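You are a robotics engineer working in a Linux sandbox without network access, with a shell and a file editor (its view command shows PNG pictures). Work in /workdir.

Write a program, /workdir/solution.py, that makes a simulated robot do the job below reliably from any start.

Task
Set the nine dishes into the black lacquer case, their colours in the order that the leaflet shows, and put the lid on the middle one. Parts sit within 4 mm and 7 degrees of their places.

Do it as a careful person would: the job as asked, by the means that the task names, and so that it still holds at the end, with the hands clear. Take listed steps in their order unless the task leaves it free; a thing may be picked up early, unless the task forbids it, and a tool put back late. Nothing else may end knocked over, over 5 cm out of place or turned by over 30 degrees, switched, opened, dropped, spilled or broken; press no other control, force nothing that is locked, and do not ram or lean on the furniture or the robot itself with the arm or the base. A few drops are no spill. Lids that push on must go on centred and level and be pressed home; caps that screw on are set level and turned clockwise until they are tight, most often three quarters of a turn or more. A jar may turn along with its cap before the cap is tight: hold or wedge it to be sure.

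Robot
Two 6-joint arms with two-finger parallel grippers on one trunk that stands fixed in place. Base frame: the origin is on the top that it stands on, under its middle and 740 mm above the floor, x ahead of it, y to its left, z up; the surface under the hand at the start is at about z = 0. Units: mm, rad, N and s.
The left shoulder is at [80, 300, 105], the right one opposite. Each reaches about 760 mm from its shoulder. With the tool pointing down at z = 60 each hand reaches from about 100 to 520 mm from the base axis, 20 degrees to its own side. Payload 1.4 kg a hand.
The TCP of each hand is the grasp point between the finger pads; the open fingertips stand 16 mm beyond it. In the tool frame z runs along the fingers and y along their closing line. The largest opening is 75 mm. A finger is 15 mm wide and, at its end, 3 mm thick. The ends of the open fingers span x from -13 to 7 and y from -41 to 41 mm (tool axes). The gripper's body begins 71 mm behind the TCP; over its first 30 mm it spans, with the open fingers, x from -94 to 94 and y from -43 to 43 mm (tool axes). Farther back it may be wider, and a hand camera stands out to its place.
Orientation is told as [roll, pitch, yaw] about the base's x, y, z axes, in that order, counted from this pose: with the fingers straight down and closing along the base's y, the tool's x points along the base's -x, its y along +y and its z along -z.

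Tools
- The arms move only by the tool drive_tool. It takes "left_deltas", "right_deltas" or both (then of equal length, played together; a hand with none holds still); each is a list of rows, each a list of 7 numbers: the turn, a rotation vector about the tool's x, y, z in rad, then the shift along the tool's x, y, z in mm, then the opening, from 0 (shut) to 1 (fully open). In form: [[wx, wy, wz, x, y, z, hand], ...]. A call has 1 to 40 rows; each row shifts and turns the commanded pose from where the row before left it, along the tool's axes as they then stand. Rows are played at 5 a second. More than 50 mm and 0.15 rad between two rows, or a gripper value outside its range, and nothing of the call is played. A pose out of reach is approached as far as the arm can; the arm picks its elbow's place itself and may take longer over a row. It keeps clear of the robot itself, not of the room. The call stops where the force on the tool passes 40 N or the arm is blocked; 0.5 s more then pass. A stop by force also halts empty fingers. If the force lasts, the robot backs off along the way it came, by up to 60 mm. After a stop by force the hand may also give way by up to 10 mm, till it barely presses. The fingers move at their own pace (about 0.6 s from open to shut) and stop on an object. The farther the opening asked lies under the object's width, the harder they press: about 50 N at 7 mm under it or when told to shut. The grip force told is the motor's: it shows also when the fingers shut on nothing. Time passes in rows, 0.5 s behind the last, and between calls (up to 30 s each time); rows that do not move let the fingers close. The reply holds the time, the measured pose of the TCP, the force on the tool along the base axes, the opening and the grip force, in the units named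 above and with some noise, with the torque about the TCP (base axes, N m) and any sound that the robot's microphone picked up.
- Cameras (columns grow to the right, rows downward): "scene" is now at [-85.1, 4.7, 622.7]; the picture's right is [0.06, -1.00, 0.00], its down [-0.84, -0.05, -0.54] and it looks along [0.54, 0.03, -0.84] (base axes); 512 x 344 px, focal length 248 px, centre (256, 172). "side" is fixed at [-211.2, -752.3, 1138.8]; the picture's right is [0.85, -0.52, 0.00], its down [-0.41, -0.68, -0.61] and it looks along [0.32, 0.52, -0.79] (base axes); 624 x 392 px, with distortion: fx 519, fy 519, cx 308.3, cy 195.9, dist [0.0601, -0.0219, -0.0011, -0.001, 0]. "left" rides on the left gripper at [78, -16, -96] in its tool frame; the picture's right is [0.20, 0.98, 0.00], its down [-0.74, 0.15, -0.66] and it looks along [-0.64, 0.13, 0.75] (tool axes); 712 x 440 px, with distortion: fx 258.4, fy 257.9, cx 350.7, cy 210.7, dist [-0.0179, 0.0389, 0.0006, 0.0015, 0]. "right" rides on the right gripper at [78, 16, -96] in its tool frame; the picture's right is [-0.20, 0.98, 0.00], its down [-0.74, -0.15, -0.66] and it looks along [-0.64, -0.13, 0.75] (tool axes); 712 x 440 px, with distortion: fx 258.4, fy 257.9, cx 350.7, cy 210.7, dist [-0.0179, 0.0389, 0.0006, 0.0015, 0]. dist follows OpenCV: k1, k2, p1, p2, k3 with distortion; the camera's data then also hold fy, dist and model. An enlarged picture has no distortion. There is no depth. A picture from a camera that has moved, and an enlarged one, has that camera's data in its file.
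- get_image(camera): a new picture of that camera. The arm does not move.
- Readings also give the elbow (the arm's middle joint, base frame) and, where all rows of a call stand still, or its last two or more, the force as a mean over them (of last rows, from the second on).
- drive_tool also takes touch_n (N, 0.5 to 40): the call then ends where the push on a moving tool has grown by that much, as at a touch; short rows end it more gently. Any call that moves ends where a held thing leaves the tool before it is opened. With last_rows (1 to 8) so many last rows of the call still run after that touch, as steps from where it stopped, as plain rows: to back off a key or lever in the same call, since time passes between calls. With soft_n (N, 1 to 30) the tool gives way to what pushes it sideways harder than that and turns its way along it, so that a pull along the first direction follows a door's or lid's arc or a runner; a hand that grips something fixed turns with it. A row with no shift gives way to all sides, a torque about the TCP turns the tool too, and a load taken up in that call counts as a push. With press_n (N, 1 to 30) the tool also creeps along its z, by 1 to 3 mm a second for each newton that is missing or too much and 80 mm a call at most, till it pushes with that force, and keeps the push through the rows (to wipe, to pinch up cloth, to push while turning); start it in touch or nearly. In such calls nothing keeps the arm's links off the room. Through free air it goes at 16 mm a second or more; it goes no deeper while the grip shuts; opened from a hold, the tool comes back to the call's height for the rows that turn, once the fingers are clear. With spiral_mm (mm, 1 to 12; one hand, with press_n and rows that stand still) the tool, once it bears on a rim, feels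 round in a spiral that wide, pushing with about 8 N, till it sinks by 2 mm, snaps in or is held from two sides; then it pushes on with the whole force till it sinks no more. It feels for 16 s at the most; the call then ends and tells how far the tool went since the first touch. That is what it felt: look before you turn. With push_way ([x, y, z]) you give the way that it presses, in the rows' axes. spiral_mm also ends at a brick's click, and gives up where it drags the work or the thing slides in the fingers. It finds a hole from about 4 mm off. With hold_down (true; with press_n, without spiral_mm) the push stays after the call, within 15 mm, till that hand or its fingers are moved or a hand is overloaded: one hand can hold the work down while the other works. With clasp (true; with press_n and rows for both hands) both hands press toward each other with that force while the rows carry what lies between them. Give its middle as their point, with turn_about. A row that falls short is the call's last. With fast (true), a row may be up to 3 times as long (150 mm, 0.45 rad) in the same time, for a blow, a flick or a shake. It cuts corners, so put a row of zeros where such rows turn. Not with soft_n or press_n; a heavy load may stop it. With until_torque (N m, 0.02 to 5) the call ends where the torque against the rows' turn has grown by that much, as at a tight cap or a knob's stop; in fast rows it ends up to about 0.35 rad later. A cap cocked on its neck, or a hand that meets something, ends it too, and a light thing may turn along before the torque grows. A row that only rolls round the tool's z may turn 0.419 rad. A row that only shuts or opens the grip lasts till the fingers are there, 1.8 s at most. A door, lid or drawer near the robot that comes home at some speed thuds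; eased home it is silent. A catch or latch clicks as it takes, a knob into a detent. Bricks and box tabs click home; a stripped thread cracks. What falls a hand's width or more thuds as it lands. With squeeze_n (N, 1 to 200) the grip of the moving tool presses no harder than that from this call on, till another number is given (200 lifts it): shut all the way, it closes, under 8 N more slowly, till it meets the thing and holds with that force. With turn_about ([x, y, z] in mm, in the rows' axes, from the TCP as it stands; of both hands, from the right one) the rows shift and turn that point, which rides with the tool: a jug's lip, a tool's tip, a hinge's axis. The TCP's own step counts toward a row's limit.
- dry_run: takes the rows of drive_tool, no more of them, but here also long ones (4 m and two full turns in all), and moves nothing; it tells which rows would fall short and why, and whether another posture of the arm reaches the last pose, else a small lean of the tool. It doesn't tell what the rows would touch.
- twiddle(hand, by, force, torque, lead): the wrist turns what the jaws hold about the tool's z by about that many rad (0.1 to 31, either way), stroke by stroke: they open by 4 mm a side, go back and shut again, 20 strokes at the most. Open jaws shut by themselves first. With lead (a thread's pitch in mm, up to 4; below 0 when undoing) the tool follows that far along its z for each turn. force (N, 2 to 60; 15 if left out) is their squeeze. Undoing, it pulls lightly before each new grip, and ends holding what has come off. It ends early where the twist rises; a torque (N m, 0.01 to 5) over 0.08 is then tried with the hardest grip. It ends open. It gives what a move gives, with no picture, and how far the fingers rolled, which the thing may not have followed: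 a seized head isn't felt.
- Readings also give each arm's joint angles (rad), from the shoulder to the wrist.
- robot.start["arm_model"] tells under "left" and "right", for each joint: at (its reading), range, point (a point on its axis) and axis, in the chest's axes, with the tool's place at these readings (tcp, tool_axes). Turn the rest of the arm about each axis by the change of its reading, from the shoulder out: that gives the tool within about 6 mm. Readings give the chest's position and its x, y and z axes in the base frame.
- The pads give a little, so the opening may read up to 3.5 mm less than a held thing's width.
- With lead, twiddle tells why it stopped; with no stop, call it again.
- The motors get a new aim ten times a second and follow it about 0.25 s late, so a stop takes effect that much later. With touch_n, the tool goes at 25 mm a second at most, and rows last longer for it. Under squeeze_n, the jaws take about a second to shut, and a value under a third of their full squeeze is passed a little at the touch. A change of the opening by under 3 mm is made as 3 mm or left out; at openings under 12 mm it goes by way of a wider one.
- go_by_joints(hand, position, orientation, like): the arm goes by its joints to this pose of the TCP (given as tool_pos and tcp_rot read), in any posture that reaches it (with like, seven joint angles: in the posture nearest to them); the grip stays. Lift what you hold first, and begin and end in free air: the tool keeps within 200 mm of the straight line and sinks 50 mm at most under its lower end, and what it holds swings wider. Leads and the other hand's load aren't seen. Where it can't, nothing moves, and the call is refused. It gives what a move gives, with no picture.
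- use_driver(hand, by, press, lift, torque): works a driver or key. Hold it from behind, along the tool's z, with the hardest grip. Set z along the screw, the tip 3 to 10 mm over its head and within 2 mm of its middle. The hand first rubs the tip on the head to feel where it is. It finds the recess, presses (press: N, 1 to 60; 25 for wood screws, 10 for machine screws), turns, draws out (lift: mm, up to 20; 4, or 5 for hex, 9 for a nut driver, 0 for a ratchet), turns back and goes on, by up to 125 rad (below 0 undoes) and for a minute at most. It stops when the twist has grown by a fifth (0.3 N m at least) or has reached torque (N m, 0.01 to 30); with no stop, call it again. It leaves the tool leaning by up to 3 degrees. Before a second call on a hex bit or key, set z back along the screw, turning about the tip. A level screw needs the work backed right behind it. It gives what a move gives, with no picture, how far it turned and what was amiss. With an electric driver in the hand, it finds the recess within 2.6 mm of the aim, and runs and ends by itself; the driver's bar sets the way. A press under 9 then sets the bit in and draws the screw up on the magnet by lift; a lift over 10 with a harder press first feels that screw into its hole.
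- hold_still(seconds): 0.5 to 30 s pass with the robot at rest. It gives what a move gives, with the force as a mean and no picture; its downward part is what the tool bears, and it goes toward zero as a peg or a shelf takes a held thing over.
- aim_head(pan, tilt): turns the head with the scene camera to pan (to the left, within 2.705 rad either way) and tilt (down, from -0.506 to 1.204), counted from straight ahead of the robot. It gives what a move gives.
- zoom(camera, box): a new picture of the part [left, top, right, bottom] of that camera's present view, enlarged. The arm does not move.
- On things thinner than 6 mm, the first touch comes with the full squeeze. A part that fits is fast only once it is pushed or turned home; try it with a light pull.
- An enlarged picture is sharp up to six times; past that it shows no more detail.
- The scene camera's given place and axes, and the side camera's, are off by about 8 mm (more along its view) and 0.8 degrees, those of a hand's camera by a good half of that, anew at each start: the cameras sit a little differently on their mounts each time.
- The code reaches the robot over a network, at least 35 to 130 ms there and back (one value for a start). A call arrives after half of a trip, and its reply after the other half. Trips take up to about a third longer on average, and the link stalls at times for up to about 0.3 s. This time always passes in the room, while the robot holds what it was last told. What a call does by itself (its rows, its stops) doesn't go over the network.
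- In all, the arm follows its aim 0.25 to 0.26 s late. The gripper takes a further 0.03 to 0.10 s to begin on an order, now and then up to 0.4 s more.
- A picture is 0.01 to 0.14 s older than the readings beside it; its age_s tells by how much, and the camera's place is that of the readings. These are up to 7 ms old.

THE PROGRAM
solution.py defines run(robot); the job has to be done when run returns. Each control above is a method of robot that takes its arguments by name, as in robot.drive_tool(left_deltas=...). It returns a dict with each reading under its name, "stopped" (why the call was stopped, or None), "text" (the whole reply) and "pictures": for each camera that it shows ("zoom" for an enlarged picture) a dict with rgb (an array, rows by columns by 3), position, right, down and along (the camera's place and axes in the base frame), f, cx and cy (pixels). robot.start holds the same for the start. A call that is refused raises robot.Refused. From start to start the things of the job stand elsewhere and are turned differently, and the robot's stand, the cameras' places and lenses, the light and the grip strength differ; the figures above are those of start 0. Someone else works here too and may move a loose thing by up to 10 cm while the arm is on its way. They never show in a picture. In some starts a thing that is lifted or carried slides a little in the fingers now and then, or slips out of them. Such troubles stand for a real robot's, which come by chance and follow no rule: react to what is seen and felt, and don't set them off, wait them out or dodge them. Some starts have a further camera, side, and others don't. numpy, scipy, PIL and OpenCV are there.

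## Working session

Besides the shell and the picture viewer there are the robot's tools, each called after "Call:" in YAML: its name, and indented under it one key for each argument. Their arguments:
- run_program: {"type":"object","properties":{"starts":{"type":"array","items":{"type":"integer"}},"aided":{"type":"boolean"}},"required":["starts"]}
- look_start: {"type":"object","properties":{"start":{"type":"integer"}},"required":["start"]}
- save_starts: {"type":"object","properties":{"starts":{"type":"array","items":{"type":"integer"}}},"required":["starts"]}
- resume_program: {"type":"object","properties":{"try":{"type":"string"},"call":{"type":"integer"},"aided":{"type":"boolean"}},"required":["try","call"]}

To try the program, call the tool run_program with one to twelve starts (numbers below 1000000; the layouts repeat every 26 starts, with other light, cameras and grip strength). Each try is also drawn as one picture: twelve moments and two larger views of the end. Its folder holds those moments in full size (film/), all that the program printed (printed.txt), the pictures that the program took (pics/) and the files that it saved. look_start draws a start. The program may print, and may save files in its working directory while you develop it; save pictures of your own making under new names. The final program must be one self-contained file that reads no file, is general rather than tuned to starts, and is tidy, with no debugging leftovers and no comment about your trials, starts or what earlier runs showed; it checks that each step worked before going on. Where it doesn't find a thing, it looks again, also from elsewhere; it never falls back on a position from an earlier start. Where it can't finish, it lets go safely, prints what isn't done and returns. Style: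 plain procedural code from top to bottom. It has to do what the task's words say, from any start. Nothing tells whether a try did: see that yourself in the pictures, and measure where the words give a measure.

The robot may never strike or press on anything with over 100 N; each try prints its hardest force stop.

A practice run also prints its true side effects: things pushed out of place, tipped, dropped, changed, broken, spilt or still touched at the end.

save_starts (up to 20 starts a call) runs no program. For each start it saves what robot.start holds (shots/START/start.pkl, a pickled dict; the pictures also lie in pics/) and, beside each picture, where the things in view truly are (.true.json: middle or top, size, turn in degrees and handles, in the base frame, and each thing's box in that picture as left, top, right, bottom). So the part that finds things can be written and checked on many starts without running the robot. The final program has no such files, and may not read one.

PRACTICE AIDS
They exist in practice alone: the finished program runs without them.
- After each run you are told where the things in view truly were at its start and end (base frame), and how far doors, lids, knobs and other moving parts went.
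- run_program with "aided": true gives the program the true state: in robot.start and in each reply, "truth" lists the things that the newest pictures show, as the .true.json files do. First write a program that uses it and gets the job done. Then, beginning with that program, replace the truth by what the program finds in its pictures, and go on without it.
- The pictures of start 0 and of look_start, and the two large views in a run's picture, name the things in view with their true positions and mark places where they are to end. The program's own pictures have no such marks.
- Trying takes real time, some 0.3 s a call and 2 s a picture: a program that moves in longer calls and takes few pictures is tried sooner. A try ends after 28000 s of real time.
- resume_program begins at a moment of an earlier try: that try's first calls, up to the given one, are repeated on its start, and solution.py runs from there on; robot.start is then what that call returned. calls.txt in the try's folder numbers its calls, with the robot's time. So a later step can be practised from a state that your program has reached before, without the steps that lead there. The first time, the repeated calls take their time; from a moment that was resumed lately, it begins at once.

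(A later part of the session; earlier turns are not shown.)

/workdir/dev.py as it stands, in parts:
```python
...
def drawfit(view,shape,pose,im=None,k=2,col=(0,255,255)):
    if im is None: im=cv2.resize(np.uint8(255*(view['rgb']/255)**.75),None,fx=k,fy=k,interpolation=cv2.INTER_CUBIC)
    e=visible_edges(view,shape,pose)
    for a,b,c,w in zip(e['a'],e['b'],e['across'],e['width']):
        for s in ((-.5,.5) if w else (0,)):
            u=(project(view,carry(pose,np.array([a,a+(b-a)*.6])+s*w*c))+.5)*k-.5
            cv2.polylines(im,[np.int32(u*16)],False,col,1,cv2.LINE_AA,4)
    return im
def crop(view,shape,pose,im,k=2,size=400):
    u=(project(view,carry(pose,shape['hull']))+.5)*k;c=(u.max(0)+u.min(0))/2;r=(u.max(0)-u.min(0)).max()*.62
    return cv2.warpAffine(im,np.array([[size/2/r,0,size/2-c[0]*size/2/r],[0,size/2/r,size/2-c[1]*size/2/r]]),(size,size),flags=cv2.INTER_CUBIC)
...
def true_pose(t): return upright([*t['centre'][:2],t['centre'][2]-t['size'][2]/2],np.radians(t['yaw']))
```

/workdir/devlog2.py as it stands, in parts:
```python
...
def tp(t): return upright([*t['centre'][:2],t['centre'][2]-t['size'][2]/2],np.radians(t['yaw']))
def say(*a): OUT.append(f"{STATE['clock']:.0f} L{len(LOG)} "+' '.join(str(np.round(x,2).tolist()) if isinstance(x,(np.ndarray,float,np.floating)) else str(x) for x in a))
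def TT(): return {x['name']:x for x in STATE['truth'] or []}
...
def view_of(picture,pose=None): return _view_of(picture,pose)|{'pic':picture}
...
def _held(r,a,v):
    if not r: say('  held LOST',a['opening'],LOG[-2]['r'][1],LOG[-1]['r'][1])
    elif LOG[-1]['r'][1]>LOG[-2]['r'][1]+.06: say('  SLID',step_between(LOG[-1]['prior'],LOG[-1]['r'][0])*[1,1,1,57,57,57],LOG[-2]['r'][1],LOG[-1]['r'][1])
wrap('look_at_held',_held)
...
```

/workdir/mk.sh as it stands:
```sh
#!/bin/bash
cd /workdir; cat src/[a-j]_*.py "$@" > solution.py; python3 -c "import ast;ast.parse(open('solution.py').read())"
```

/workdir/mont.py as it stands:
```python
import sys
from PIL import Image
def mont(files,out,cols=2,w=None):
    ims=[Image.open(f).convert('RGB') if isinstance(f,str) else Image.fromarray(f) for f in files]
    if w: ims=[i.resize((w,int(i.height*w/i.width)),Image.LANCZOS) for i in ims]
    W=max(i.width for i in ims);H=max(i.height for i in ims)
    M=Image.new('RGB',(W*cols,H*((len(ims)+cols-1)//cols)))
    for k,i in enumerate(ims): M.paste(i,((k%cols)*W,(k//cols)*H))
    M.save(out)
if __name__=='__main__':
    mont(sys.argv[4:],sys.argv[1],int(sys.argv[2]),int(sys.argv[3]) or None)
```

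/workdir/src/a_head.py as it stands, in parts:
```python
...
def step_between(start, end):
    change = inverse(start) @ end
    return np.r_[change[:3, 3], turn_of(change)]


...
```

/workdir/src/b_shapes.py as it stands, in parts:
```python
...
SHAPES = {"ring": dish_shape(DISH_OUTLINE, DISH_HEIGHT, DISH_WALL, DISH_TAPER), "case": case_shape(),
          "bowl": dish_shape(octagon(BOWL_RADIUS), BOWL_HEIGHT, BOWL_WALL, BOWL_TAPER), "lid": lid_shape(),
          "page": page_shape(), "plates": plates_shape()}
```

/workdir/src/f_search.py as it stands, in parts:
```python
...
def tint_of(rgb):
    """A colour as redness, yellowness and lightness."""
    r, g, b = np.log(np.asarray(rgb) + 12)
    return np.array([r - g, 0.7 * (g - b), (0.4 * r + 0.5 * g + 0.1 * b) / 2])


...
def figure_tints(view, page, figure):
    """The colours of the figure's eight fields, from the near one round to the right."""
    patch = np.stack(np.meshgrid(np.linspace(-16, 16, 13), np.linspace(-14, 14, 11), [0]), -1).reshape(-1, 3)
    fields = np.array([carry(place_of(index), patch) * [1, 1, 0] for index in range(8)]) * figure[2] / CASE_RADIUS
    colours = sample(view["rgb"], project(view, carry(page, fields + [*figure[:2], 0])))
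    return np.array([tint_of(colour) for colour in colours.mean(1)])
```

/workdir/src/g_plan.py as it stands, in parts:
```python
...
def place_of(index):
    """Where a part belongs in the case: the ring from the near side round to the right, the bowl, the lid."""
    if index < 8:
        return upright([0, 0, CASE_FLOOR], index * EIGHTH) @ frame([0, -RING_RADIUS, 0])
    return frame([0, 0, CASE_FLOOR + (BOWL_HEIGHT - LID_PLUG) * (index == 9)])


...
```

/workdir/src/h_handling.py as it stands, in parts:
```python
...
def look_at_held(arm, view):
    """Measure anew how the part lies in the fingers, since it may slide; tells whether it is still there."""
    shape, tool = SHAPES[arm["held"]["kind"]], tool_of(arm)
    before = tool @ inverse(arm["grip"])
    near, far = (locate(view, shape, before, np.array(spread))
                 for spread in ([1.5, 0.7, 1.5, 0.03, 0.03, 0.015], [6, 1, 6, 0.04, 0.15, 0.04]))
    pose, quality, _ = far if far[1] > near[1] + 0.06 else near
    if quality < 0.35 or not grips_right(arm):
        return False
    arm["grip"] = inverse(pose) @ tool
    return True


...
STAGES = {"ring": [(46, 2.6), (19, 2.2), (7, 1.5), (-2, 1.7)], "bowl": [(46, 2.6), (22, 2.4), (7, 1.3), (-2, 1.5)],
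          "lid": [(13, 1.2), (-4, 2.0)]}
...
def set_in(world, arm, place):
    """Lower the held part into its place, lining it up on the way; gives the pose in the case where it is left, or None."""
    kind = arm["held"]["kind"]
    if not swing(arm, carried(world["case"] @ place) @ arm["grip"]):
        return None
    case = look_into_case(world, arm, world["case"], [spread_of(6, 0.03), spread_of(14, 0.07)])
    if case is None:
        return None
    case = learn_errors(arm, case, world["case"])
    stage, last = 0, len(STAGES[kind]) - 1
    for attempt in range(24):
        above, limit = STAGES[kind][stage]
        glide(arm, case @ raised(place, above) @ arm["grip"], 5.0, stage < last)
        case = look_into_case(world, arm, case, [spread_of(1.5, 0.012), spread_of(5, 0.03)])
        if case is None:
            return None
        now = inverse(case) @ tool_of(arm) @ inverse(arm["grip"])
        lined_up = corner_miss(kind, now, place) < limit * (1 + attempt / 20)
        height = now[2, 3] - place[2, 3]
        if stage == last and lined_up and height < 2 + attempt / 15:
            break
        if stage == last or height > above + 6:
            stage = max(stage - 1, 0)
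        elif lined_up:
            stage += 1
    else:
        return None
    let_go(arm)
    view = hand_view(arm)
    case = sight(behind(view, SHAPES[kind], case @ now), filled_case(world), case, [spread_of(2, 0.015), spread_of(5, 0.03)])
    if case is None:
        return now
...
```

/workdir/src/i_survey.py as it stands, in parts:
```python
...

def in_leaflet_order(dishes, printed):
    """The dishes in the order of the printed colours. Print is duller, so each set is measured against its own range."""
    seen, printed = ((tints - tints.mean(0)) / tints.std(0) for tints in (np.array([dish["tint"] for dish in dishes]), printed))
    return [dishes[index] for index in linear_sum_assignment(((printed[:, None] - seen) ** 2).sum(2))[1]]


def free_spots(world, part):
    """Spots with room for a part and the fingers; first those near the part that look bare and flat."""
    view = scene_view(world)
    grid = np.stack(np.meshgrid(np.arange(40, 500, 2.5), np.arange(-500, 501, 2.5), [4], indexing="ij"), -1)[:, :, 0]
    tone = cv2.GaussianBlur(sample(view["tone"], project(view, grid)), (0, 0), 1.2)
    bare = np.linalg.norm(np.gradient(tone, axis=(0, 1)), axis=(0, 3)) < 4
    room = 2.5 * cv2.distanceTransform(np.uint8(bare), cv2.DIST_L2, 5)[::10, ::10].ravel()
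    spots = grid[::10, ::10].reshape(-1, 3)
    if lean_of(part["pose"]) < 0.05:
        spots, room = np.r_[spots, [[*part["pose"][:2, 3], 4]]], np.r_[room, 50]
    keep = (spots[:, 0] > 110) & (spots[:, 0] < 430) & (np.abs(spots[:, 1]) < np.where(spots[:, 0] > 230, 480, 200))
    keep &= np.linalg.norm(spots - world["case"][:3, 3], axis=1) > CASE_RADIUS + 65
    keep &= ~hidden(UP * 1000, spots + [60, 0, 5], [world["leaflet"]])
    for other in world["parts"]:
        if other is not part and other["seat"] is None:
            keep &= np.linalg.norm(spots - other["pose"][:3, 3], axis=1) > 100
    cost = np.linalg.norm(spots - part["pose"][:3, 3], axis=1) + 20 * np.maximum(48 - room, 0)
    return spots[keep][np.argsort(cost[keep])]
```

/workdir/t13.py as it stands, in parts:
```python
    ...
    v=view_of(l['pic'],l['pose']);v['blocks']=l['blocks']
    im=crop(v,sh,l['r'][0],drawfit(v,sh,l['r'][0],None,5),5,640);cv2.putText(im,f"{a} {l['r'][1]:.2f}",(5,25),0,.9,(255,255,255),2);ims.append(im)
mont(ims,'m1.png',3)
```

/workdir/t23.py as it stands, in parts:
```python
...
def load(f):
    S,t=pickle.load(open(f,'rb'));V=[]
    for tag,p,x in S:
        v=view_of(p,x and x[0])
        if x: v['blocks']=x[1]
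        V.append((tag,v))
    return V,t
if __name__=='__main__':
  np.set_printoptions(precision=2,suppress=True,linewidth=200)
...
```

```bash
cd /workdir && python3 - <<'EOF'
def sub(p,*pairs):
    s=open(p).read()
    for a,b in pairs:
        assert s.count(a)==1,(p,a,s.count(a))
        s=s.replace(a,b)
    open(p,'w').write(s)
sub('src/f_search.py',
("np.linspace(-16, 16, 13), np.linspace(-14, 14, 11)","np.linspace(-16, 16, 21), np.linspace(-17, 15, 21)"),
("for colour in colours.mean(1)]","for colour in np.percentile(colours, 75, axis=1)]"))
s=open('src/i_survey.py').read()
a=s.index('def in_leaflet_order');b=s.index('def free_spots')
s=s[:a]+'''def standardised(tints):
    """Colours measured against their own range, since print is duller than food.

    Lightness counts only above the mean: the drawing hatches dark food with pale lines.
    """
    return np.maximum((tints - tints.mean(0)) / tints.std(0), [-np.inf, -np.inf, 0])


def in_leaflet_order(dishes, printed):
    """The dishes in the order of the printed colours."""
    unlike = standardised(printed)[:, None] - standardised(np.array([dish["tint"] for dish in dishes]))
    return [dishes[index] for index in linear_sum_assignment((unlike ** 2).sum(2))[1]]


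'''+s[b:]
open('src/i_survey.py','w').write(s)
EOF
cat > t37.py <<'EOF'
from dev import *
import itertools
DATA=pickle.load(open('TINT.pkl','rb'));np.set_printoptions(precision=2,suppress=True,linewidth=200)
PERM=np.array(list(itertools.permutations(range(8))));rng=np.random.default_rng(0)
for F,D in DATA:
    p=np.array([tint_of(c) for c in np.percentile(F,75,axis=1)]);c=((standardised(p)[:,None]-standardised(D))**2).sum(2);tot=c[np.arange(8),PERM].sum(1);k=1+tot[1:].argmin()
    bad=0
    for _ in range(1000):
        E=D.copy();E[[2,6]]+=rng.normal(size=(2,3))*[.1,.05,.12];E+=rng.normal(size=(8,3))*.03
        bad+=[d['i'] for d in in_leaflet_order([dict(i=i,tint=t) for i,t in enumerate(E)],p)]!=list(range(8))
    print(round(tot[k]-tot[0],2),np.flatnonzero(PERM[k]!=np.arange(8)),bad)
EOF
python3 t37.py; grep -v "^[0-9]* L[0-9]*    at" runs/015_start104/log.txt | cut -c1-150 | tail -n +61; grep -c " at " runs/015_start104/log.txt
```

```text
1.44 [3 6] 0
1.48 [3 6] 0
1.28 [3 6] 0
1.49 [3 6] 57
1.53 [3 6] 48
1.57 [3 6] 19
1.63 [3 6] 0
1.34 [3 6] 0
1.58 [3 6] 0
1.35 [3 6] 0
460 L395 find egg white dish True [391.45, -424.92, 7.0] [3.0, -3.0, -1.0]
460 L395  move ('right', 4, 0.24)
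468 L396   tint True 0.1599999964237213
477 L400   SLID [0.04, 0.26, 2.33, -1.14, -2.06, -1.05] 0.7 0.78
477 L400  take True 56.3 [-0.81, 0.38, 1.6, -1.45, 2.04, -0.7]
506 L423  left egg white dish [0.5, -0.4, 0.9, 0.3, -0.9, -0.2] T [-0.3, -0.0, 0.0] tilt 0 yaw -1
530 L424 case True [316.57, -3.84, 0.0] -89.34 0.98
530 L448 find pepper dish True [272.84, 312.16, 7.0] [2.0, 2.0, -1.0]
530 L448  move ('left', 3, 0.27)
542 L449   tint True 0.1599999964237213
551 L451 STOP drive_tool stopped in row 8 (left hand): the held thing left the tool; the commanded pose is now the measured one
551 L451 STOPPED left [269.71, 314.44, 97.17]
551 L451   glide FAILED
551 L453   held LOST 0.0 0.32 0.33
551 L453  take FAILED 0.0
551 L453  PUT ASIDE
563 L454 case True [316.6, -3.79, 0.0] -89.33 0.99
563 L478 find pepper dish True [270.56, 297.85, 7.0] [2.0, 2.0, -1.0]
563 L478  move ('left', 5, 0.24)
576 L479   tint True 0.18000000715255737
585 L483  take True 56.2 [-1.1, -0.09, 1.49, -0.39, 0.22, 0.01]
607 L503  left pepper dish [-0.3, 0.4, 0.1, -0.1, -0.3, -0.1] T [-0.6, 1.2, 0.0] tilt 0 yaw 0
627 L504 case True [316.5, -3.94, 0.0] -89.44 0.98
627 L528 find mushroom dish True [282.57, -311.32, 7.0] [-83.0, -256.0, 1.0]
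627 L528  move ('right', 5, 0.19)
640 L529   tint True 0.14000000059604645
650 L534  take True 56.3 [1.03, -0.01, 1.82, -0.36, -0.26, 0.0]
671 L552   SLID [3.77, 0.6, 3.97, -0.34, 0.45, 0.06] 0.63 0.74
698 L609  left mushroom dish FAILED T [-50.1, 125.9, 0.0] tilt 0 yaw -1
702 L609  spots 159
729 L609  lowered [282.57, -311.32, 4.0] [283.57, -311.13, 86.69]
729 L609  PUT ASIDE
740 L610 case True [316.85, -3.6, 0.0] -89.49 0.99
740 L635 find mushroom dish True [282.08, -310.03, 7.0] [-84.0, -255.0, 1.0]
740 L635  move ('right', 7, 0.21)
753 L636   tint True 0.07999999821186066
763 L640  take True 56.3 [-0.29, 0.26, 1.3, 0.09, 2.09, -0.19]
789 L660  left mushroom dish [-1.5, 0.4, 0.7, 0.1, 0.1, -0.6] T [-50.1, 125.9, 0.0] tilt 0 yaw -1
815 L661 case True [316.95, -3.53, 0.0] -89.43 0.99
815 L687 find radish dish True [385.35, 402.9, 7.0] [4.0, 5.0, -1.0]
815 L687  move ('left', 1, 0.3)
824 L688   tint True 0.12999999523162842
834 L693  take True 56.2 [-0.57, -0.12, 0.76, 0.5, -0.17, 0.19]
857 L716  left radish dish [-0.4, 1.0, -0.6, 0.3, 0.2, -0.1] T [-1.3, 0.5, 0.0] tilt 0 yaw -1
872 L717 case True [316.74, -3.45, 0.0] -89.63 0.99
872 L730 find wheat wrap dish True [385.83, 229.63, 7.0] [5.0, 3.0, -1.0]
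872 L730  move ('left', 3, 0.27)
886 L731   tint True 0.10000000149011612
895 L735  take True 2.2 [0.96, -1.05, 0.53, -2.26, 0.08, 0.44]
916 L758  left wheat wrap dish [0.7, -0.2, 0.6, 0.1, 0.0, 0.2] T [-1.0, 1.0, 0.0] tilt 0 yaw -0
932 L759 case True [316.84, -3.44, 0.0] -89.57 0.99
932 L765 find inlaid lid True [389.08, -220.93, 7.0] [3.0, -2.0, -1.0]
932 L765  move ('right', 2, 0.27)
945 L766   tint True 0.05000000074505806
956 L772  take True 16.2 [-2.2, 0.25, -1.2, 0.24, -0.51, 0.04]
971 L786  left inlaid lid [-0.2, 0.4, -0.3, 0.1, 0.1, -0.0] T [-1.0, -1.0, 0.0] tilt 0 yaw 0
989 L787 case True [316.86, -3.49, 0.0] -89.6 0.91
989 L789 END carrot dish T [-0.3, 1.0, 0.0] tilt 0 yaw 0
989 L789 END cucumber dish T [-2.0, -0.2, 0.0] tilt 0 yaw -1
989 L789 END egg yolk dish T [-1.3, 1.0, 0.0] tilt 0 yaw 0
989 L789 END beef dish T [55.3, 124.7, 0.0] tilt 0 yaw 0
989 L789 END egg white dish T [0.7, -0.0, 0.0] tilt 0 yaw -1
989 L789 END pepper dish T [-1.3, 0.5, 0.0] tilt 0 yaw 0
989 L789 END mushroom dish T [-50.1, 125.9, 0.0] tilt 0 yaw -1
989 L789 END radish dish T [-1.3, 0.5, 0.0] tilt 0 yaw -1
989 L789 END wheat wrap dish T [-1.0, 0.0, 0.0] tilt 0 yaw -0
989 L789 END inlaid lid T [-1.0, -1.0, 0.0] tilt 0 yaw 0
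89
```

```bash
cd /workdir && awk '$1>=650 && $1<=700' runs/015_start104/log.txt | cut -c1-110; python3 - <<'EOF'
import pickle,numpy as np
np.set_printoptions(precision=2,suppress=True,linewidth=200)
for F,D in pickle.load(open('TINT.pkl','rb')): print(D[3],D[6],D[4])
EOF
```

```text
650 L534  take True 56.3 [1.03, -0.01, 1.82, -0.36, -0.26, 0.0]
662 L537    at [10.1, -4.7, 54.0, 0.9, 0.4, 0.3] 11.4 q 0.93 0.7 T [-50.1, 125.9, 0.0] tilt 0 yaw -1
664 L540    at [8.1, -1.7, 34.7, 1.2, -0.5, 1.0] 8.9 q 0.91 0.71 T [-50.1, 125.9, 0.0] tilt 0 yaw -1
666 L543    at [4.3, -1.3, 39.5, 0.9, -0.5, 0.6] 4.9 q 0.93 0.72 T [-50.1, 125.9, 0.0] tilt 0 yaw -1
667 L546    at [2.3, -0.0, 37.7, 0.5, -0.3, 0.4] 2.5 q 0.93 0.72 T [-50.1, 125.9, 0.0] tilt 0 yaw -1
669 L549    at [1.9, 0.4, 15.1, 0.2, -0.2, -0.3] 2.1 q 0.87 0.7 T [-50.1, 125.9, 0.0] tilt 0 yaw -1
671 L552   SLID [3.77, 0.6, 3.97, -0.34, 0.45, 0.06] 0.63 0.74
671 L552    at [4.7, 1.8, 4.9, 0.5, 0.1, 0.2] 5.2 q 0.82 0.63 T [-50.1, 125.9, 0.0] tilt 0 yaw -1
672 L555    at [0.3, 0.1, 5.6, -0.1, 0.7, 0.0] 0.3 q 0.88 0.75 T [-50.1, 125.9, 0.0] tilt 0 yaw -1
674 L558    at [-0.2, 0.1, 5.5, -0.2, 0.8, 0.1] 0.3 q 0.88 0.76 T [-50.1, 125.9, 0.0] tilt 0 yaw -1
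675 L561    at [-0.6, -0.4, 5.5, 0.1, -0.0, -0.1] 0.8 q 0.88 0.77 T [-50.1, 125.9, 0.0] tilt 0 yaw -1
677 L564    at [-0.5, -0.4, 5.5, -0.5, 0.4, 0.2] 0.7 q 0.88 0.75 T [-50.1, 125.9, 0.0] tilt 0 yaw -1
678 L567    at [-0.3, -0.4, 5.6, -0.3, -0.0, -0.1] 0.6 q 0.87 0.75 T [-50.1, 125.9, 0.0] tilt 0 yaw -1
680 L570    at [-0.4, -0.4, 5.7, -0.3, 0.1, -0.1] 0.6 q 0.88 0.76 T [-50.1, 125.9, 0.0] tilt 0 yaw -1
681 L573    at [-0.2, 0.2, 5.8, 0.2, -0.5, -0.1] 0.4 q 0.87 0.76 T [-50.1, 125.9, 0.0] tilt 0 yaw -1
682 L576    at [-0.1, -0.3, 5.4, -0.1, 1.3, 0.0] 0.3 q 0.89 0.76 T [-50.1, 125.9, 0.0] tilt 0 yaw -1
684 L579    at [-0.3, -0.4, 5.7, 0.2, 0.3, -0.0] 0.5 q 0.87 0.75 T [-50.1, 125.9, 0.0] tilt 0 yaw -1
686 L582    at [-0.2, -0.3, 5.7, -0.2, 0.9, 0.1] 0.4 q 0.88 0.76 T [-50.1, 125.9, 0.0] tilt 0 yaw -1
687 L585    at [-0.4, -0.5, 5.9, -0.3, -0.1, 0.1] 0.7 q 0.88 0.75 T [-50.1, 125.9, 0.0] tilt 0 yaw -1
689 L588    at [-0.3, -0.5, 5.7, -0.0, 0.4, 0.2] 0.8 q 0.88 0.75 T [-50.1, 125.9, 0.0] tilt 0 yaw -1
690 L591    at [-0.3, -0.5, 5.8, 0.2, 0.2, 0.0] 0.6 q 0.87 0.75 T [-50.1, 125.9, 0.0] tilt 0 yaw -1
691 L594    at [-0.3, -0.4, 5.7, -0.2, 0.7, -0.0] 0.5 q 0.88 0.76 T [-50.1, 125.9, 0.0] tilt 0 yaw -1
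693 L597    at [-0.2, -0.4, 6.1, -0.0, 0.2, 0.1] 0.5 q 0.88 0.76 T [-50.1, 125.9, 0.0] tilt 0 yaw -1
694 L600    at [0.0, 0.0, 5.6, 0.1, 1.5, -0.0] 0.1 q 0.87 0.73 T [-50.1, 125.9, 0.0] tilt 0 yaw -1
696 L603    at [-0.1, 0.0, 6.1, -0.0, -0.3, -0.2] 0.3 q 0.87 0.74 T [-50.1, 125.9, 0.0] tilt 0 yaw -1
697 L606    at [-0.3, -0.2, 6.1, -0.0, 0.5, 0.0] 0.4 q 0.88 0.74 T [-50.1, 125.9, 0.0] tilt 0 yaw -1
698 L609    at [1.4, 0.5, 5.5, 0.2, -0.4, 0.3] 1.8 q 0.86 0.72 T [-50.1, 125.9, 0.0] tilt 0 yaw -1
698 L609  left mushroom dish FAILED T [-50.1, 125.9, 0.0] tilt 0 yaw -1
[0.62 0.41 2.03] [0.29 0.16 1.71] [0.17 0.15 2.56]
[0.6  0.35 2.  ] [0.24 0.09 1.86] [0.13 0.1  2.58]
[0.6  0.42 2.09] [0.27 0.15 1.81] [0.15 0.15 2.57]
[0.58 0.37 2.04] [0.27 0.13 1.79] [0.14 0.13 2.54]
[0.73 0.41 2.02] [0.38 0.16 1.75] [0.27 0.15 2.5 ]
[0.59 0.37 1.91] [0.2  0.12 1.75] [0.14 0.13 2.41]
[0.61 0.37 2.01] [0.23 0.15 2.01] [0.17 0.15 2.5 ]
[0.6  0.36 2.13] [0.24 0.1  1.88] [0.15 0.11 2.61]
[0.59 0.4  1.99] [0.22 0.14 1.91] [0.16 0.15 2.53]
[0.6  0.4  2.13] [0.25 0.14 1.84] [0.14 0.13 2.62]
```

```bash
cd /workdir && cat > v.py <<'EOF'
from dev import *
def load_log(run): return pickle.load(open(glob.glob(f'runs/*{run}*/log.pkl')[0],'rb'))['log']
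def overlay(l,size=640,k=5):
    sh=SHAPES[l['shape']] if isinstance(l['shape'],str) else l['shape']
    v=view_of(l['pic'],l['pose']);v['blocks']=l['blocks']
    return crop(v,sh,l['r'][0],drawfit(v,sh,l['r'][0],None,k),k,size)
if __name__=='__main__':
    L=load_log(sys.argv[1]);ims=[]
    for a in sys.argv[2:]:
        l=L[int(a.rstrip('w'))]
        if a.endswith('w'):
            sh=SHAPES[l['shape']] if isinstance(l['shape'],str) else l['shape'];v=view_of(l['pic'],l['pose']);v['blocks']=l['blocks'];im=drawfit(v,sh,l['r'][0],None,1.2)
        else: im=overlay(l)
        cv2.putText(im,f"{a} {l['r'][1]:.2f}",(5,25),0,.9,(255,255,255),2);ims.append(im)
    mont(ims,'m1.png',2 if sys.argv[2].endswith('w') else 3)
EOF
python3 - <<'EOF'
from v import *
np.set_printoptions(precision=1,suppress=True,linewidth=200)
L=load_log('015_start104')
for i in (537,540,543,546,549,552,555,558,561,600):
    t={x['name']:x for x in L[i-1]['truth']};C=true_pose(t['lacquer case']);T=true_pose(t['beef dish']);c=L[i-3]['r'][0]
    print(i,step_between(C@place_of(6),T)[:3],t['beef dish']['tilt'],*[(step_between(c@place_of(6),L[j]['r'][0])[:3],round(L[j]['r'][1],2)) for j in (i-2,i-1)])
EOF
python3 v.py 015_start104 532 547 550 551 556 598
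```

```text
537 [ 9.6 -5.2 52. ] 2 (array([10.1, -4.7, 54. ]), np.float64(0.7)) (array([10. , -4.7, 54. ]), np.float64(0.7))
540 [ 6.7 -2.1 33. ] 2 (array([ 8.1, -1.7, 34.7]), np.float64(0.71)) (array([ 8.1, -1.7, 34.8]), np.float64(0.71))
543 [ 3.7 -2.1 38. ] 2 (array([ 4.3, -1.3, 39.5]), np.float64(0.72)) (array([ 4.2, -1.3, 39.5]), np.float64(0.72))
546 [ 1.7 -0.  36. ] 1 (array([ 2.3, -0. , 37.7]), np.float64(0.72)) (array([ 2.3, -0. , 37.7]), np.float64(0.72))
549 [ 0.7  1.  14. ] 1 (array([ 1.9,  0.4, 15.1]), np.float64(0.7)) (array([ 1.9,  0.4, 15.1]), np.float64(0.7))
552 [-0.3  1.   1. ] 1 (array([2.1, 1.3, 0.3]), np.float64(0.63)) (array([4.7, 1.8, 4.9]), np.float64(0.74))
555 [-3.3  0.   1. ] 1 (array([0.3, 0.1, 5.6]), np.float64(0.75)) (array([6.8, 1. , 8.4]), np.float64(0.72))
558 [-3.3  0.   1. ] 1 (array([-0.2,  0.1,  5.5]), np.float64(0.76)) (array([-0.3,  0.1,  5.4]), np.float64(0.76))
561 [-3.3 -1.   2. ] 2 (array([-0.6, -0.4,  5.5]), np.float64(0.77)) (array([-0.7, -0.4,  5.5]), np.float64(0.77))
600 [-3.3 -1.   1. ] 1 (array([0. , 0. , 5.6]), np.float64(0.73)) (array([6.6, 0.8, 8.3]), np.float64(0.7))
```

View /workdir/m1.png

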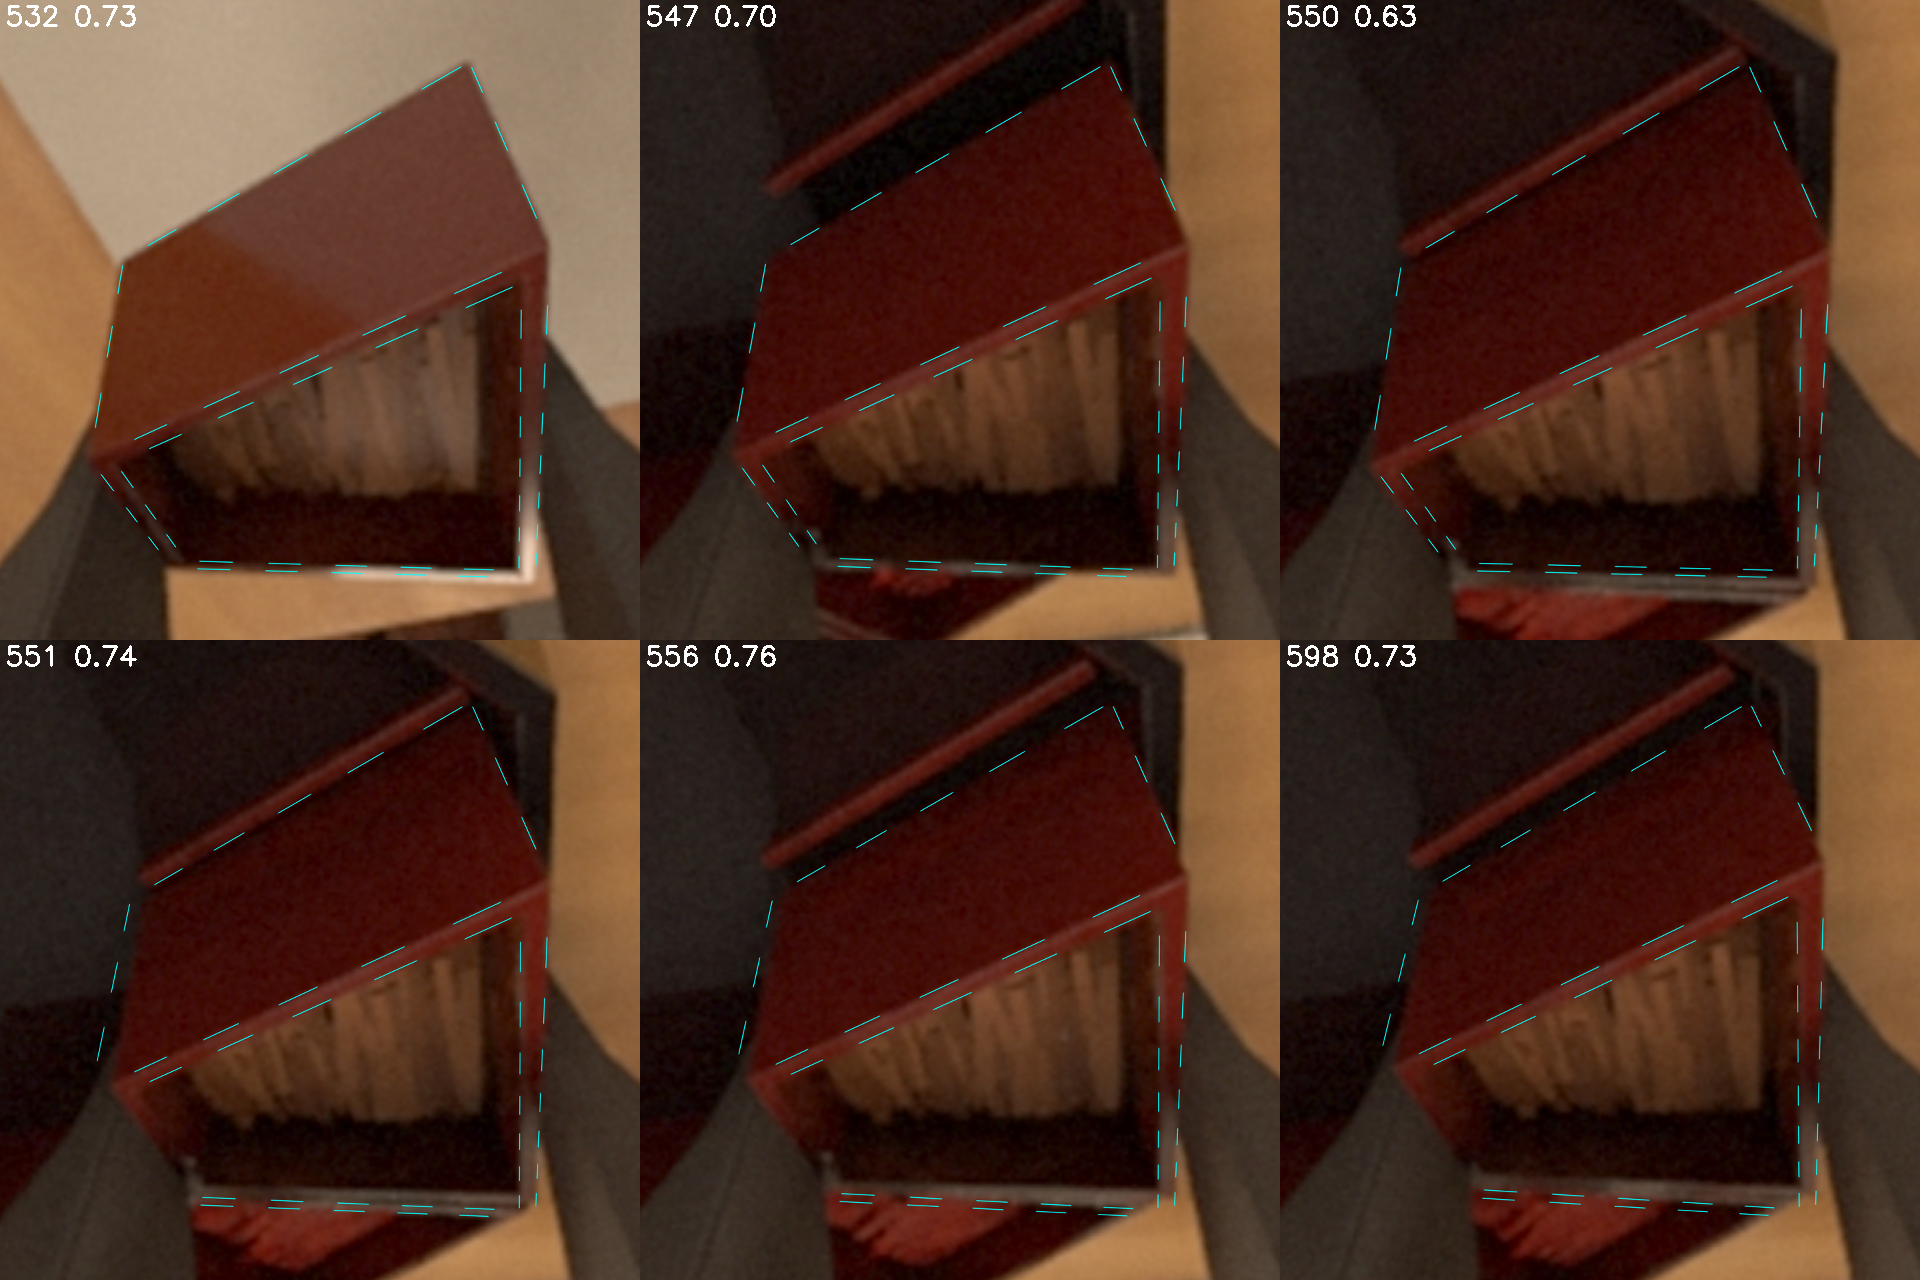

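```bash
cd /workdir && cat > ed.py <<'EOF'
def sub(p,*pairs):
    s=open(p).read()
    for a,b in pairs:
        assert s.count(a)==1,(p,a,s.count(a))
        s=s.replace(a,b)
    open(p,'w').write(s)
EOF
python3 - <<'EOF'
from ed import sub
sub('src/h_handling.py',
("far[1] > near[1] + 0.06","far[1] > near[1] + 0.15"),
("    stage, last = 0, len(STAGES[kind]) - 1\n","    stage, last, setbacks = 0, len(STAGES[kind]) - 1, 0\n"),
("            stage = max(stage - 1, 0)\n","            setbacks += 1\n            stage = max(stage - 1 - setbacks // 3 * 2, 0)\n"))
sub('devlog2.py',("LOG[-2]['r'][1]+.06","LOG[-2]['r'][1]+.15"),("np.round(x,2).tolist()","np.round(np.asarray(x,float),2).tolist()"))
EOF
./mk.sh devlog2.py
```

```text
(no output)
```

Call:
run_program:
  starts: [112,119,124,125,109,120]
  aided: true

```text
start 112: the program ran to its end; ended at 940 s after 457 calls; force stops 0; side effects: none; picture: runs/016_start112/film.png
truly, at the start (base frame, mm): lacquer case middle [292.0, 21.0, 9.0], turned -89.0 degrees; carrot dish middle [187.0, -162.0, 26.0], turned 92.0 degrees; cucumber dish middle [218.0, 205.0, 26.0], turned -82.0 degrees; egg yolk dish middle [140.0, 465.0, 23.0], turned 108.0 degrees; beef dish middle [223.0, -298.0, 26.0], turned 91.0 degrees; egg white dish middle [326.0, -340.0, 26.0], turned 105.0 degrees; pepper dish middle [241.0, 325.0, 26.0], turned 168.0 degrees; mushroom dish middle [275.0, -449.0, 26.0], turned 158.0 degrees; radish dish middle [310.0, 492.0, 23.0], turned -55.0 degrees; wheat wrap dish middle [345.0, 223.0, 32.0], turned 177.0 degrees; inlaid lid middle [334.0, -212.0, 24.0], turned -75.0 degrees; dish board middle [270.0, -294.0, 4.0], turned -85.0 degrees; dish board middle [265.0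, 315.0, 4.0], turned -90.0 degrees; nine dishes leaflet middle [552.0, -39.0, 133.0], turned -94.0 degrees; grill burner middle [597.0, -190.0, -123.0], turned -90.0 degrees
truly, at the end (base frame, mm): lacquer case middle [292.0, 21.0, 9.0], turned -89.0 degrees; carrot dish middle [218.0, 20.0, 24.0], turned -89.0 degrees; cucumber dish middle [242.0, -31.0, 24.0], turned -44.0 degrees; egg yolk dish middle [294.0, -53.0, 24.0], turned 1.0 degrees; beef dish middle [344.0, -31.0, 24.0], turned 46.0 degrees; egg white dish middle [364.0, 22.0, 24.0], turned 91.0 degrees; pepper dish middle [342.0, 73.0, 24.0], turned 136.0 degrees; mushroom dish middle [290.0, 95.0, 24.0], turned -179.0 degrees; radish dish middle [238.0, 70.0, 24.0], turned -134.0 degrees; wheat wrap dish middle [291.0, 22.0, 30.0], turned 136.0 degrees; inlaid lid middle [292.0, 22.0, 63.0], turned -45.0 degrees
Done: the nine dishes are in the case and the lid is on the middle one.

start 119: the program ran to its end; ended at 1077 s after 580 calls; force stops 0; side effects: none; picture: runs/016_start119/film.png
truly, at the start (base frame, mm): lacquer case middle [270.0, -42.0, 9.0], turned -94.0 degrees; carrot dish middle [230.0, -232.0, 26.0], turned -100.0 degrees; cucumber dish middle [215.0, 156.0, 26.0], turned -88.0 degrees; egg yolk dish middle [213.0, 375.0, 26.0], turned 161.0 degrees; beef dish middle [223.0, -342.0, 26.0], turned 82.0 degrees; egg white dish middle [349.0, -413.0, 26.0], turned -93.0 degrees; pepper dish middle [226.0, 266.0, 26.0], turned 89.0 degrees; mushroom dish middle [157.0, -478.0, 26.0], turned 117.0 degrees; radish dish middle [376.0, 352.0, 26.0], turned -30.0 degrees; wheat wrap dish middle [337.0, 167.0, 32.0], turned 123.0 degrees;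 inlaid lid middle [334.0, -259.0, 24.0], turned -106.0 degrees; dish board middle [273.0, 261.0, 4.0], turned -96.0 degrees; dish board middle [269.0, -345.0, 4.0], turned -94.0 degrees; nine dishes leaflet middle [535.0, -13.0, 133.0], turned -90.0 degrees
truly, at the end (base frame, mm): lacquer case middle [270.0, -42.0, 9.0], turned -94.0 degrees; carrot dish middle [196.0, -39.0, 24.0], turned -94.0 degrees; cucumber dish middle [215.0, -92.0, 24.0], turned -48.0 degrees; egg yolk dish middle [265.0, -116.0, 24.0], turned -4.0 degrees; beef dish middle [318.0, -99.0, 24.0], turned 41.0 degrees; egg white dish middle [343.0, -48.0, 24.0], turned 86.0 degrees; pepper dish middle [325.0, 7.0, 24.0], turned 131.0 degrees; mushroom dish middle [274.0, 31.0, 24.0], turned 176.0 degrees; radish dish middle [223.0, 14.0, 24.0], turned -139.0 degrees; wheat wrap dish middle [269.0, -42.0, 30.0], turned 131.0 degrees; inlaid lid middle [269.0, -40.0, 63.0], turned -94.0 degrees; dish board middle [269.0, -345.0, 4.0], turned -94.0 degrees
Done: the nine dishes are in the case and the lid is on the middle one.

start 124: the program ran to its end; ended at 274 s after 116 calls; force stops 0; side effects: none; picture: runs/016_start124/film.png
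truly, at the start (base frame, mm): lacquer case middle [315.0, -40.0, 9.0], turned -81.0 degrees; carrot dish middle [170.0, -236.0, 26.0], turned 118.0 degrees; cucumber dish middle [224.0, 162.0, 26.0], turned -77.0 degrees; egg yolk dish middle [175.0, 381.0, 26.0], turned 122.0 degrees; beef dish middle [233.0, -355.0, 26.0], turned 89.0 degrees; egg white dish middle [346.0, -414.0, 26.0], turned -31.0 degrees; pepper dish middle [214.0, 272.0, 26.0], turned 100.0 degrees; mushroom dish middle [167.0, -474.0, 24.0], turned 173.0 degrees; radish dish middle [355.0, 333.0, 26.0], turned 1.0 degrees; wheat wrap dish middle [343.0, 194.0, 32.0], turned -107.0 degrees; inlaid lid middle [334.0, -260.0, 24.0], turned -99.0 degrees; dish board middle [261.0, 276.0, 4.0], turned -85.0 degrees; dish board middle [280.0, -353.0, 4.0], turned -87.0 degrees; nine dishes leaflet middle [565.0, -24.0, 133.0], turned -94.0 degrees
truly, at the end (base frame, mm): lacquer case middle [315.0, -40.0, 9.0], turned -81.0 degrees; carrot dish middle [170.0, -236.0, 26.0], turned 118.0 degrees; cucumber dish middle [224.0, 162.0, 26.0], turned -77.0 degrees; egg yolk dish middle [175.0, 381.0, 26.0], turned 122.0 degrees; beef dish middle [233.0, -355.0, 26.0], turned 89.0 degrees; egg white dish middle [346.0, -414.0, 26.0], turned -31.0 degrees; pepper dish middle [214.0, 272.0, 26.0], turned 100.0 degrees; mushroom dish middle [167.0, -474.0, 24.0], turned 173.0 degrees; radish dish middle [355.0, 333.0, 26.0], turned 1.0 degrees; wheat wrap dish middle [343.0, 194.0, 32.0], turned -107.0 degrees; inlaid lid middle [334.0, -260.0, 24.0], turned -99.0 degrees; dish board middle [280.0, -353.0, 4.0], turned -87.0 degrees; nine dishes leaflet middle [565.0, -24.0, 133.0], turned -94.0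 degrees
Not done: the robot refused a call (row 2 steps farther than a row can; nothing moved). Still to be set in: ring dish 1, ring dish 2, ring dish 3, ring dish 4, ring dish 5, ring dish 6, ring dish 7, ring dish 8, the middle dish, the lid.

start 125: the program ran to its end; ended at 1372 s after 675 calls; force stops 0; side effects: none; picture: runs/016_start125/film.png
truly, at the start (base frame, mm): lacquer case middle [364.0, 67.0, 9.0], turned -84.0 degrees; carrot dish middle [209.0, -191.0, 23.0], turned 39.0 degrees; cucumber dish middle [268.0, 255.0, 26.0], turned -82.0 degrees; egg yolk dish middle [224.0, 474.0, 26.0], turned -97.0 degrees; beef dish middle [293.0, -317.0, 26.0], turned -74.0 degrees; egg white dish middle [385.0, -296.0, 26.0], turned 101.0 degrees; pepper dish middle [271.0, 355.0, 26.0], turned 18.0 degrees; mushroom dish middle [305.0, -414.0, 25.0], turned -6.0 degrees; radish dish middle [332.0, 453.0, 26.0], turned 83.0 degrees; wheat wrap dish middle [396.0, 286.0, 32.0], turned 145.0 degrees; inlaid lid middle [389.0, -156.0, 24.0], turned -101.0 degrees; dish board middle [333.0, -247.0, 4.0], turned -89.0 degrees; dish board middle [315.0, 365.0, 4.0], turned -90.0 degrees; nine dishes leaflet middle [616.0, 34.0, 133.0], turned -94.0 degrees
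truly, at the end (base frame, mm): lacquer case middle [364.0, 67.0, 9.0], turned -84.0 degrees; carrot dish middle [290.0, 59.0, 24.0], turned -84.0 degrees; cucumber dish middle [318.0, 11.0, 24.0], turned -39.0 degrees; egg yolk dish middle [370.0, -5.0, 24.0], turned 6.0 degrees; beef dish middle [420.0, 20.0, 24.0], turned 50.0 degrees; egg white dish middle [436.0, 75.0, 24.0], turned 95.0 degrees; pepper dish middle [408.0, 126.0, 24.0], turned 141.0 degrees; mushroom dish middle [356.0, 141.0, 24.0], turned -174.0 degrees; radish dish middle [307.0, 115.0, 24.0], turned -129.0 degrees; wheat wrap dish middle [362.0, 68.0, 30.0], turned 96.0 degrees; inlaid lid middle [361.0, 68.0, 63.0], turned -84.0 degrees
Done: the nine dishes are in the case and the lid is on the middle one.

start 109: the program ran to its end; ended at 868 s after 443 calls; force stops 0; side effects: none; picture: runs/016_start109/film.png
truly, at the start (base frame, mm): lacquer case middle [335.0, 10.0, 9.0], turned -90.0 degrees; carrot dish middle [236.0, -165.0, 26.0], turned -164.0 degrees; cucumber dish middle [276.0, 231.0, 26.0], turned -90.0 degrees; egg yolk dish middle [329.0, 474.0, 26.0], turned -80.0 degrees; beef dish middle [263.0, -294.0, 26.0], turned 89.0 degrees; egg white dish middle [389.0, -329.0, 26.0], turned -175.0 degrees; pepper dish middle [291.0, 340.0, 26.0], turned 87.0 degrees; mushroom dish middle [312.0, -446.0, 26.0], turned -28.0 degrees; radish dish middle [433.0, 384.0, 26.0], turned 169.0 degrees; wheat wrap dish middle [398.0, 198.0, 32.0], turned 42.0 degrees; inlaid lid middle [371.0, -220.0, 24.0], turned -122.0 degrees; dish board middle [338.0, 333.0, 4.0], turned -98.0 degrees; dish board middle [310.0, -292.0, 4.0], turned -87.0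 degrees; nine dishes leaflet middle [604.0, 92.0, 133.0], turned -92.0 degrees
truly, at the end (base frame, mm): lacquer case middle [335.0, 10.0, 9.0], turned -90.0 degrees; carrot dish middle [261.0, 10.0, 24.0], turned -90.0 degrees; cucumber dish middle [283.0, -42.0, 24.0], turned -45.0 degrees; egg yolk dish middle [335.0, -63.0, 24.0], turned 0.0 degrees; beef dish middle [387.0, -43.0, 24.0], turned 45.0 degrees; egg white dish middle [409.0, 8.0, 24.0], turned 89.0 degrees; pepper dish middle [386.0, 63.0, 24.0], turned 135.0 degrees; mushroom dish middle [335.0, 84.0, 24.0], turned -180.0 degrees; radish dish middle [282.0, 62.0, 24.0], turned -135.0 degrees; wheat wrap dish middle [334.0, 11.0, 30.0], turned 0.0 degrees; inlaid lid middle [334.0, 11.0, 63.0], turned -91.0 degrees
Done: the nine dishes are in the case and the lid is on the middle one.

start 120: the program ran to its end; ended at 1174 s after 617 calls; force stops 0; side effects: none; picture: runs/016_start120/film.png
truly, at the start (base frame, mm): lacquer case middle [324.0, 86.0, 9.0], turned -87.0 degrees; carrot dish middle [240.0, -108.0, 26.0], turned -29.0 degrees; cucumber dish middle [267.0, 292.0, 26.0], turned -81.0 degrees; egg yolk dish middle [185.0, 375.0, 22.0], turned 88.0 degrees; beef dish middle [276.0, -211.0, 26.0], turned 88.0 degrees; egg white dish middle [383.0, -266.0, 26.0], turned 138.0 degrees; pepper dish middle [265.0, 402.0, 26.0], turned 96.0 degrees; mushroom dish middle [249.0, -316.0, 26.0], turned 9.0 degrees; radish dish middle [350.0, 551.0, 26.0], turned -172.0 degrees; wheat wrap dish middle [371.0, 313.0, 32.0], turned -79.0 degrees; inlaid lid middle [378.0, -127.0, 24.0], turned 149.0 degrees; dish board middle [323.0, -209.0, 4.0],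 turned -88.0 degrees; dish board middle [312.0, 402.0, 4.0], turned -89.0 degrees
truly, at the end (base frame, mm): lacquer case middle [324.0, 87.0, 9.0], turned -87.0 degrees; carrot dish middle [250.0, 82.0, 24.0], turned -87.0 degrees; cucumber dish middle [275.0, 31.0, 24.0], turned -42.0 degrees; egg yolk dish middle [327.0, 12.0, 24.0], turned 3.0 degrees; beef dish middle [378.0, 37.0, 24.0], turned 49.0 degrees; egg white dish middle [398.0, 92.0, 24.0], turned 93.0 degrees; pepper dish middle [373.0, 142.0, 24.0], turned 139.0 degrees; mushroom dish middle [318.0, 160.0, 24.0], turned -176.0 degrees; radish dish middle [268.0, 136.0, 24.0], turned -132.0 degrees; wheat wrap dish middle [323.0, 87.0, 30.0], turned -131.0 degrees; inlaid lid middle [324.0, 86.0, 63.0], turned -176.0 degrees
Done: the nine dishes are in the case and the lid is on the middle one.
```

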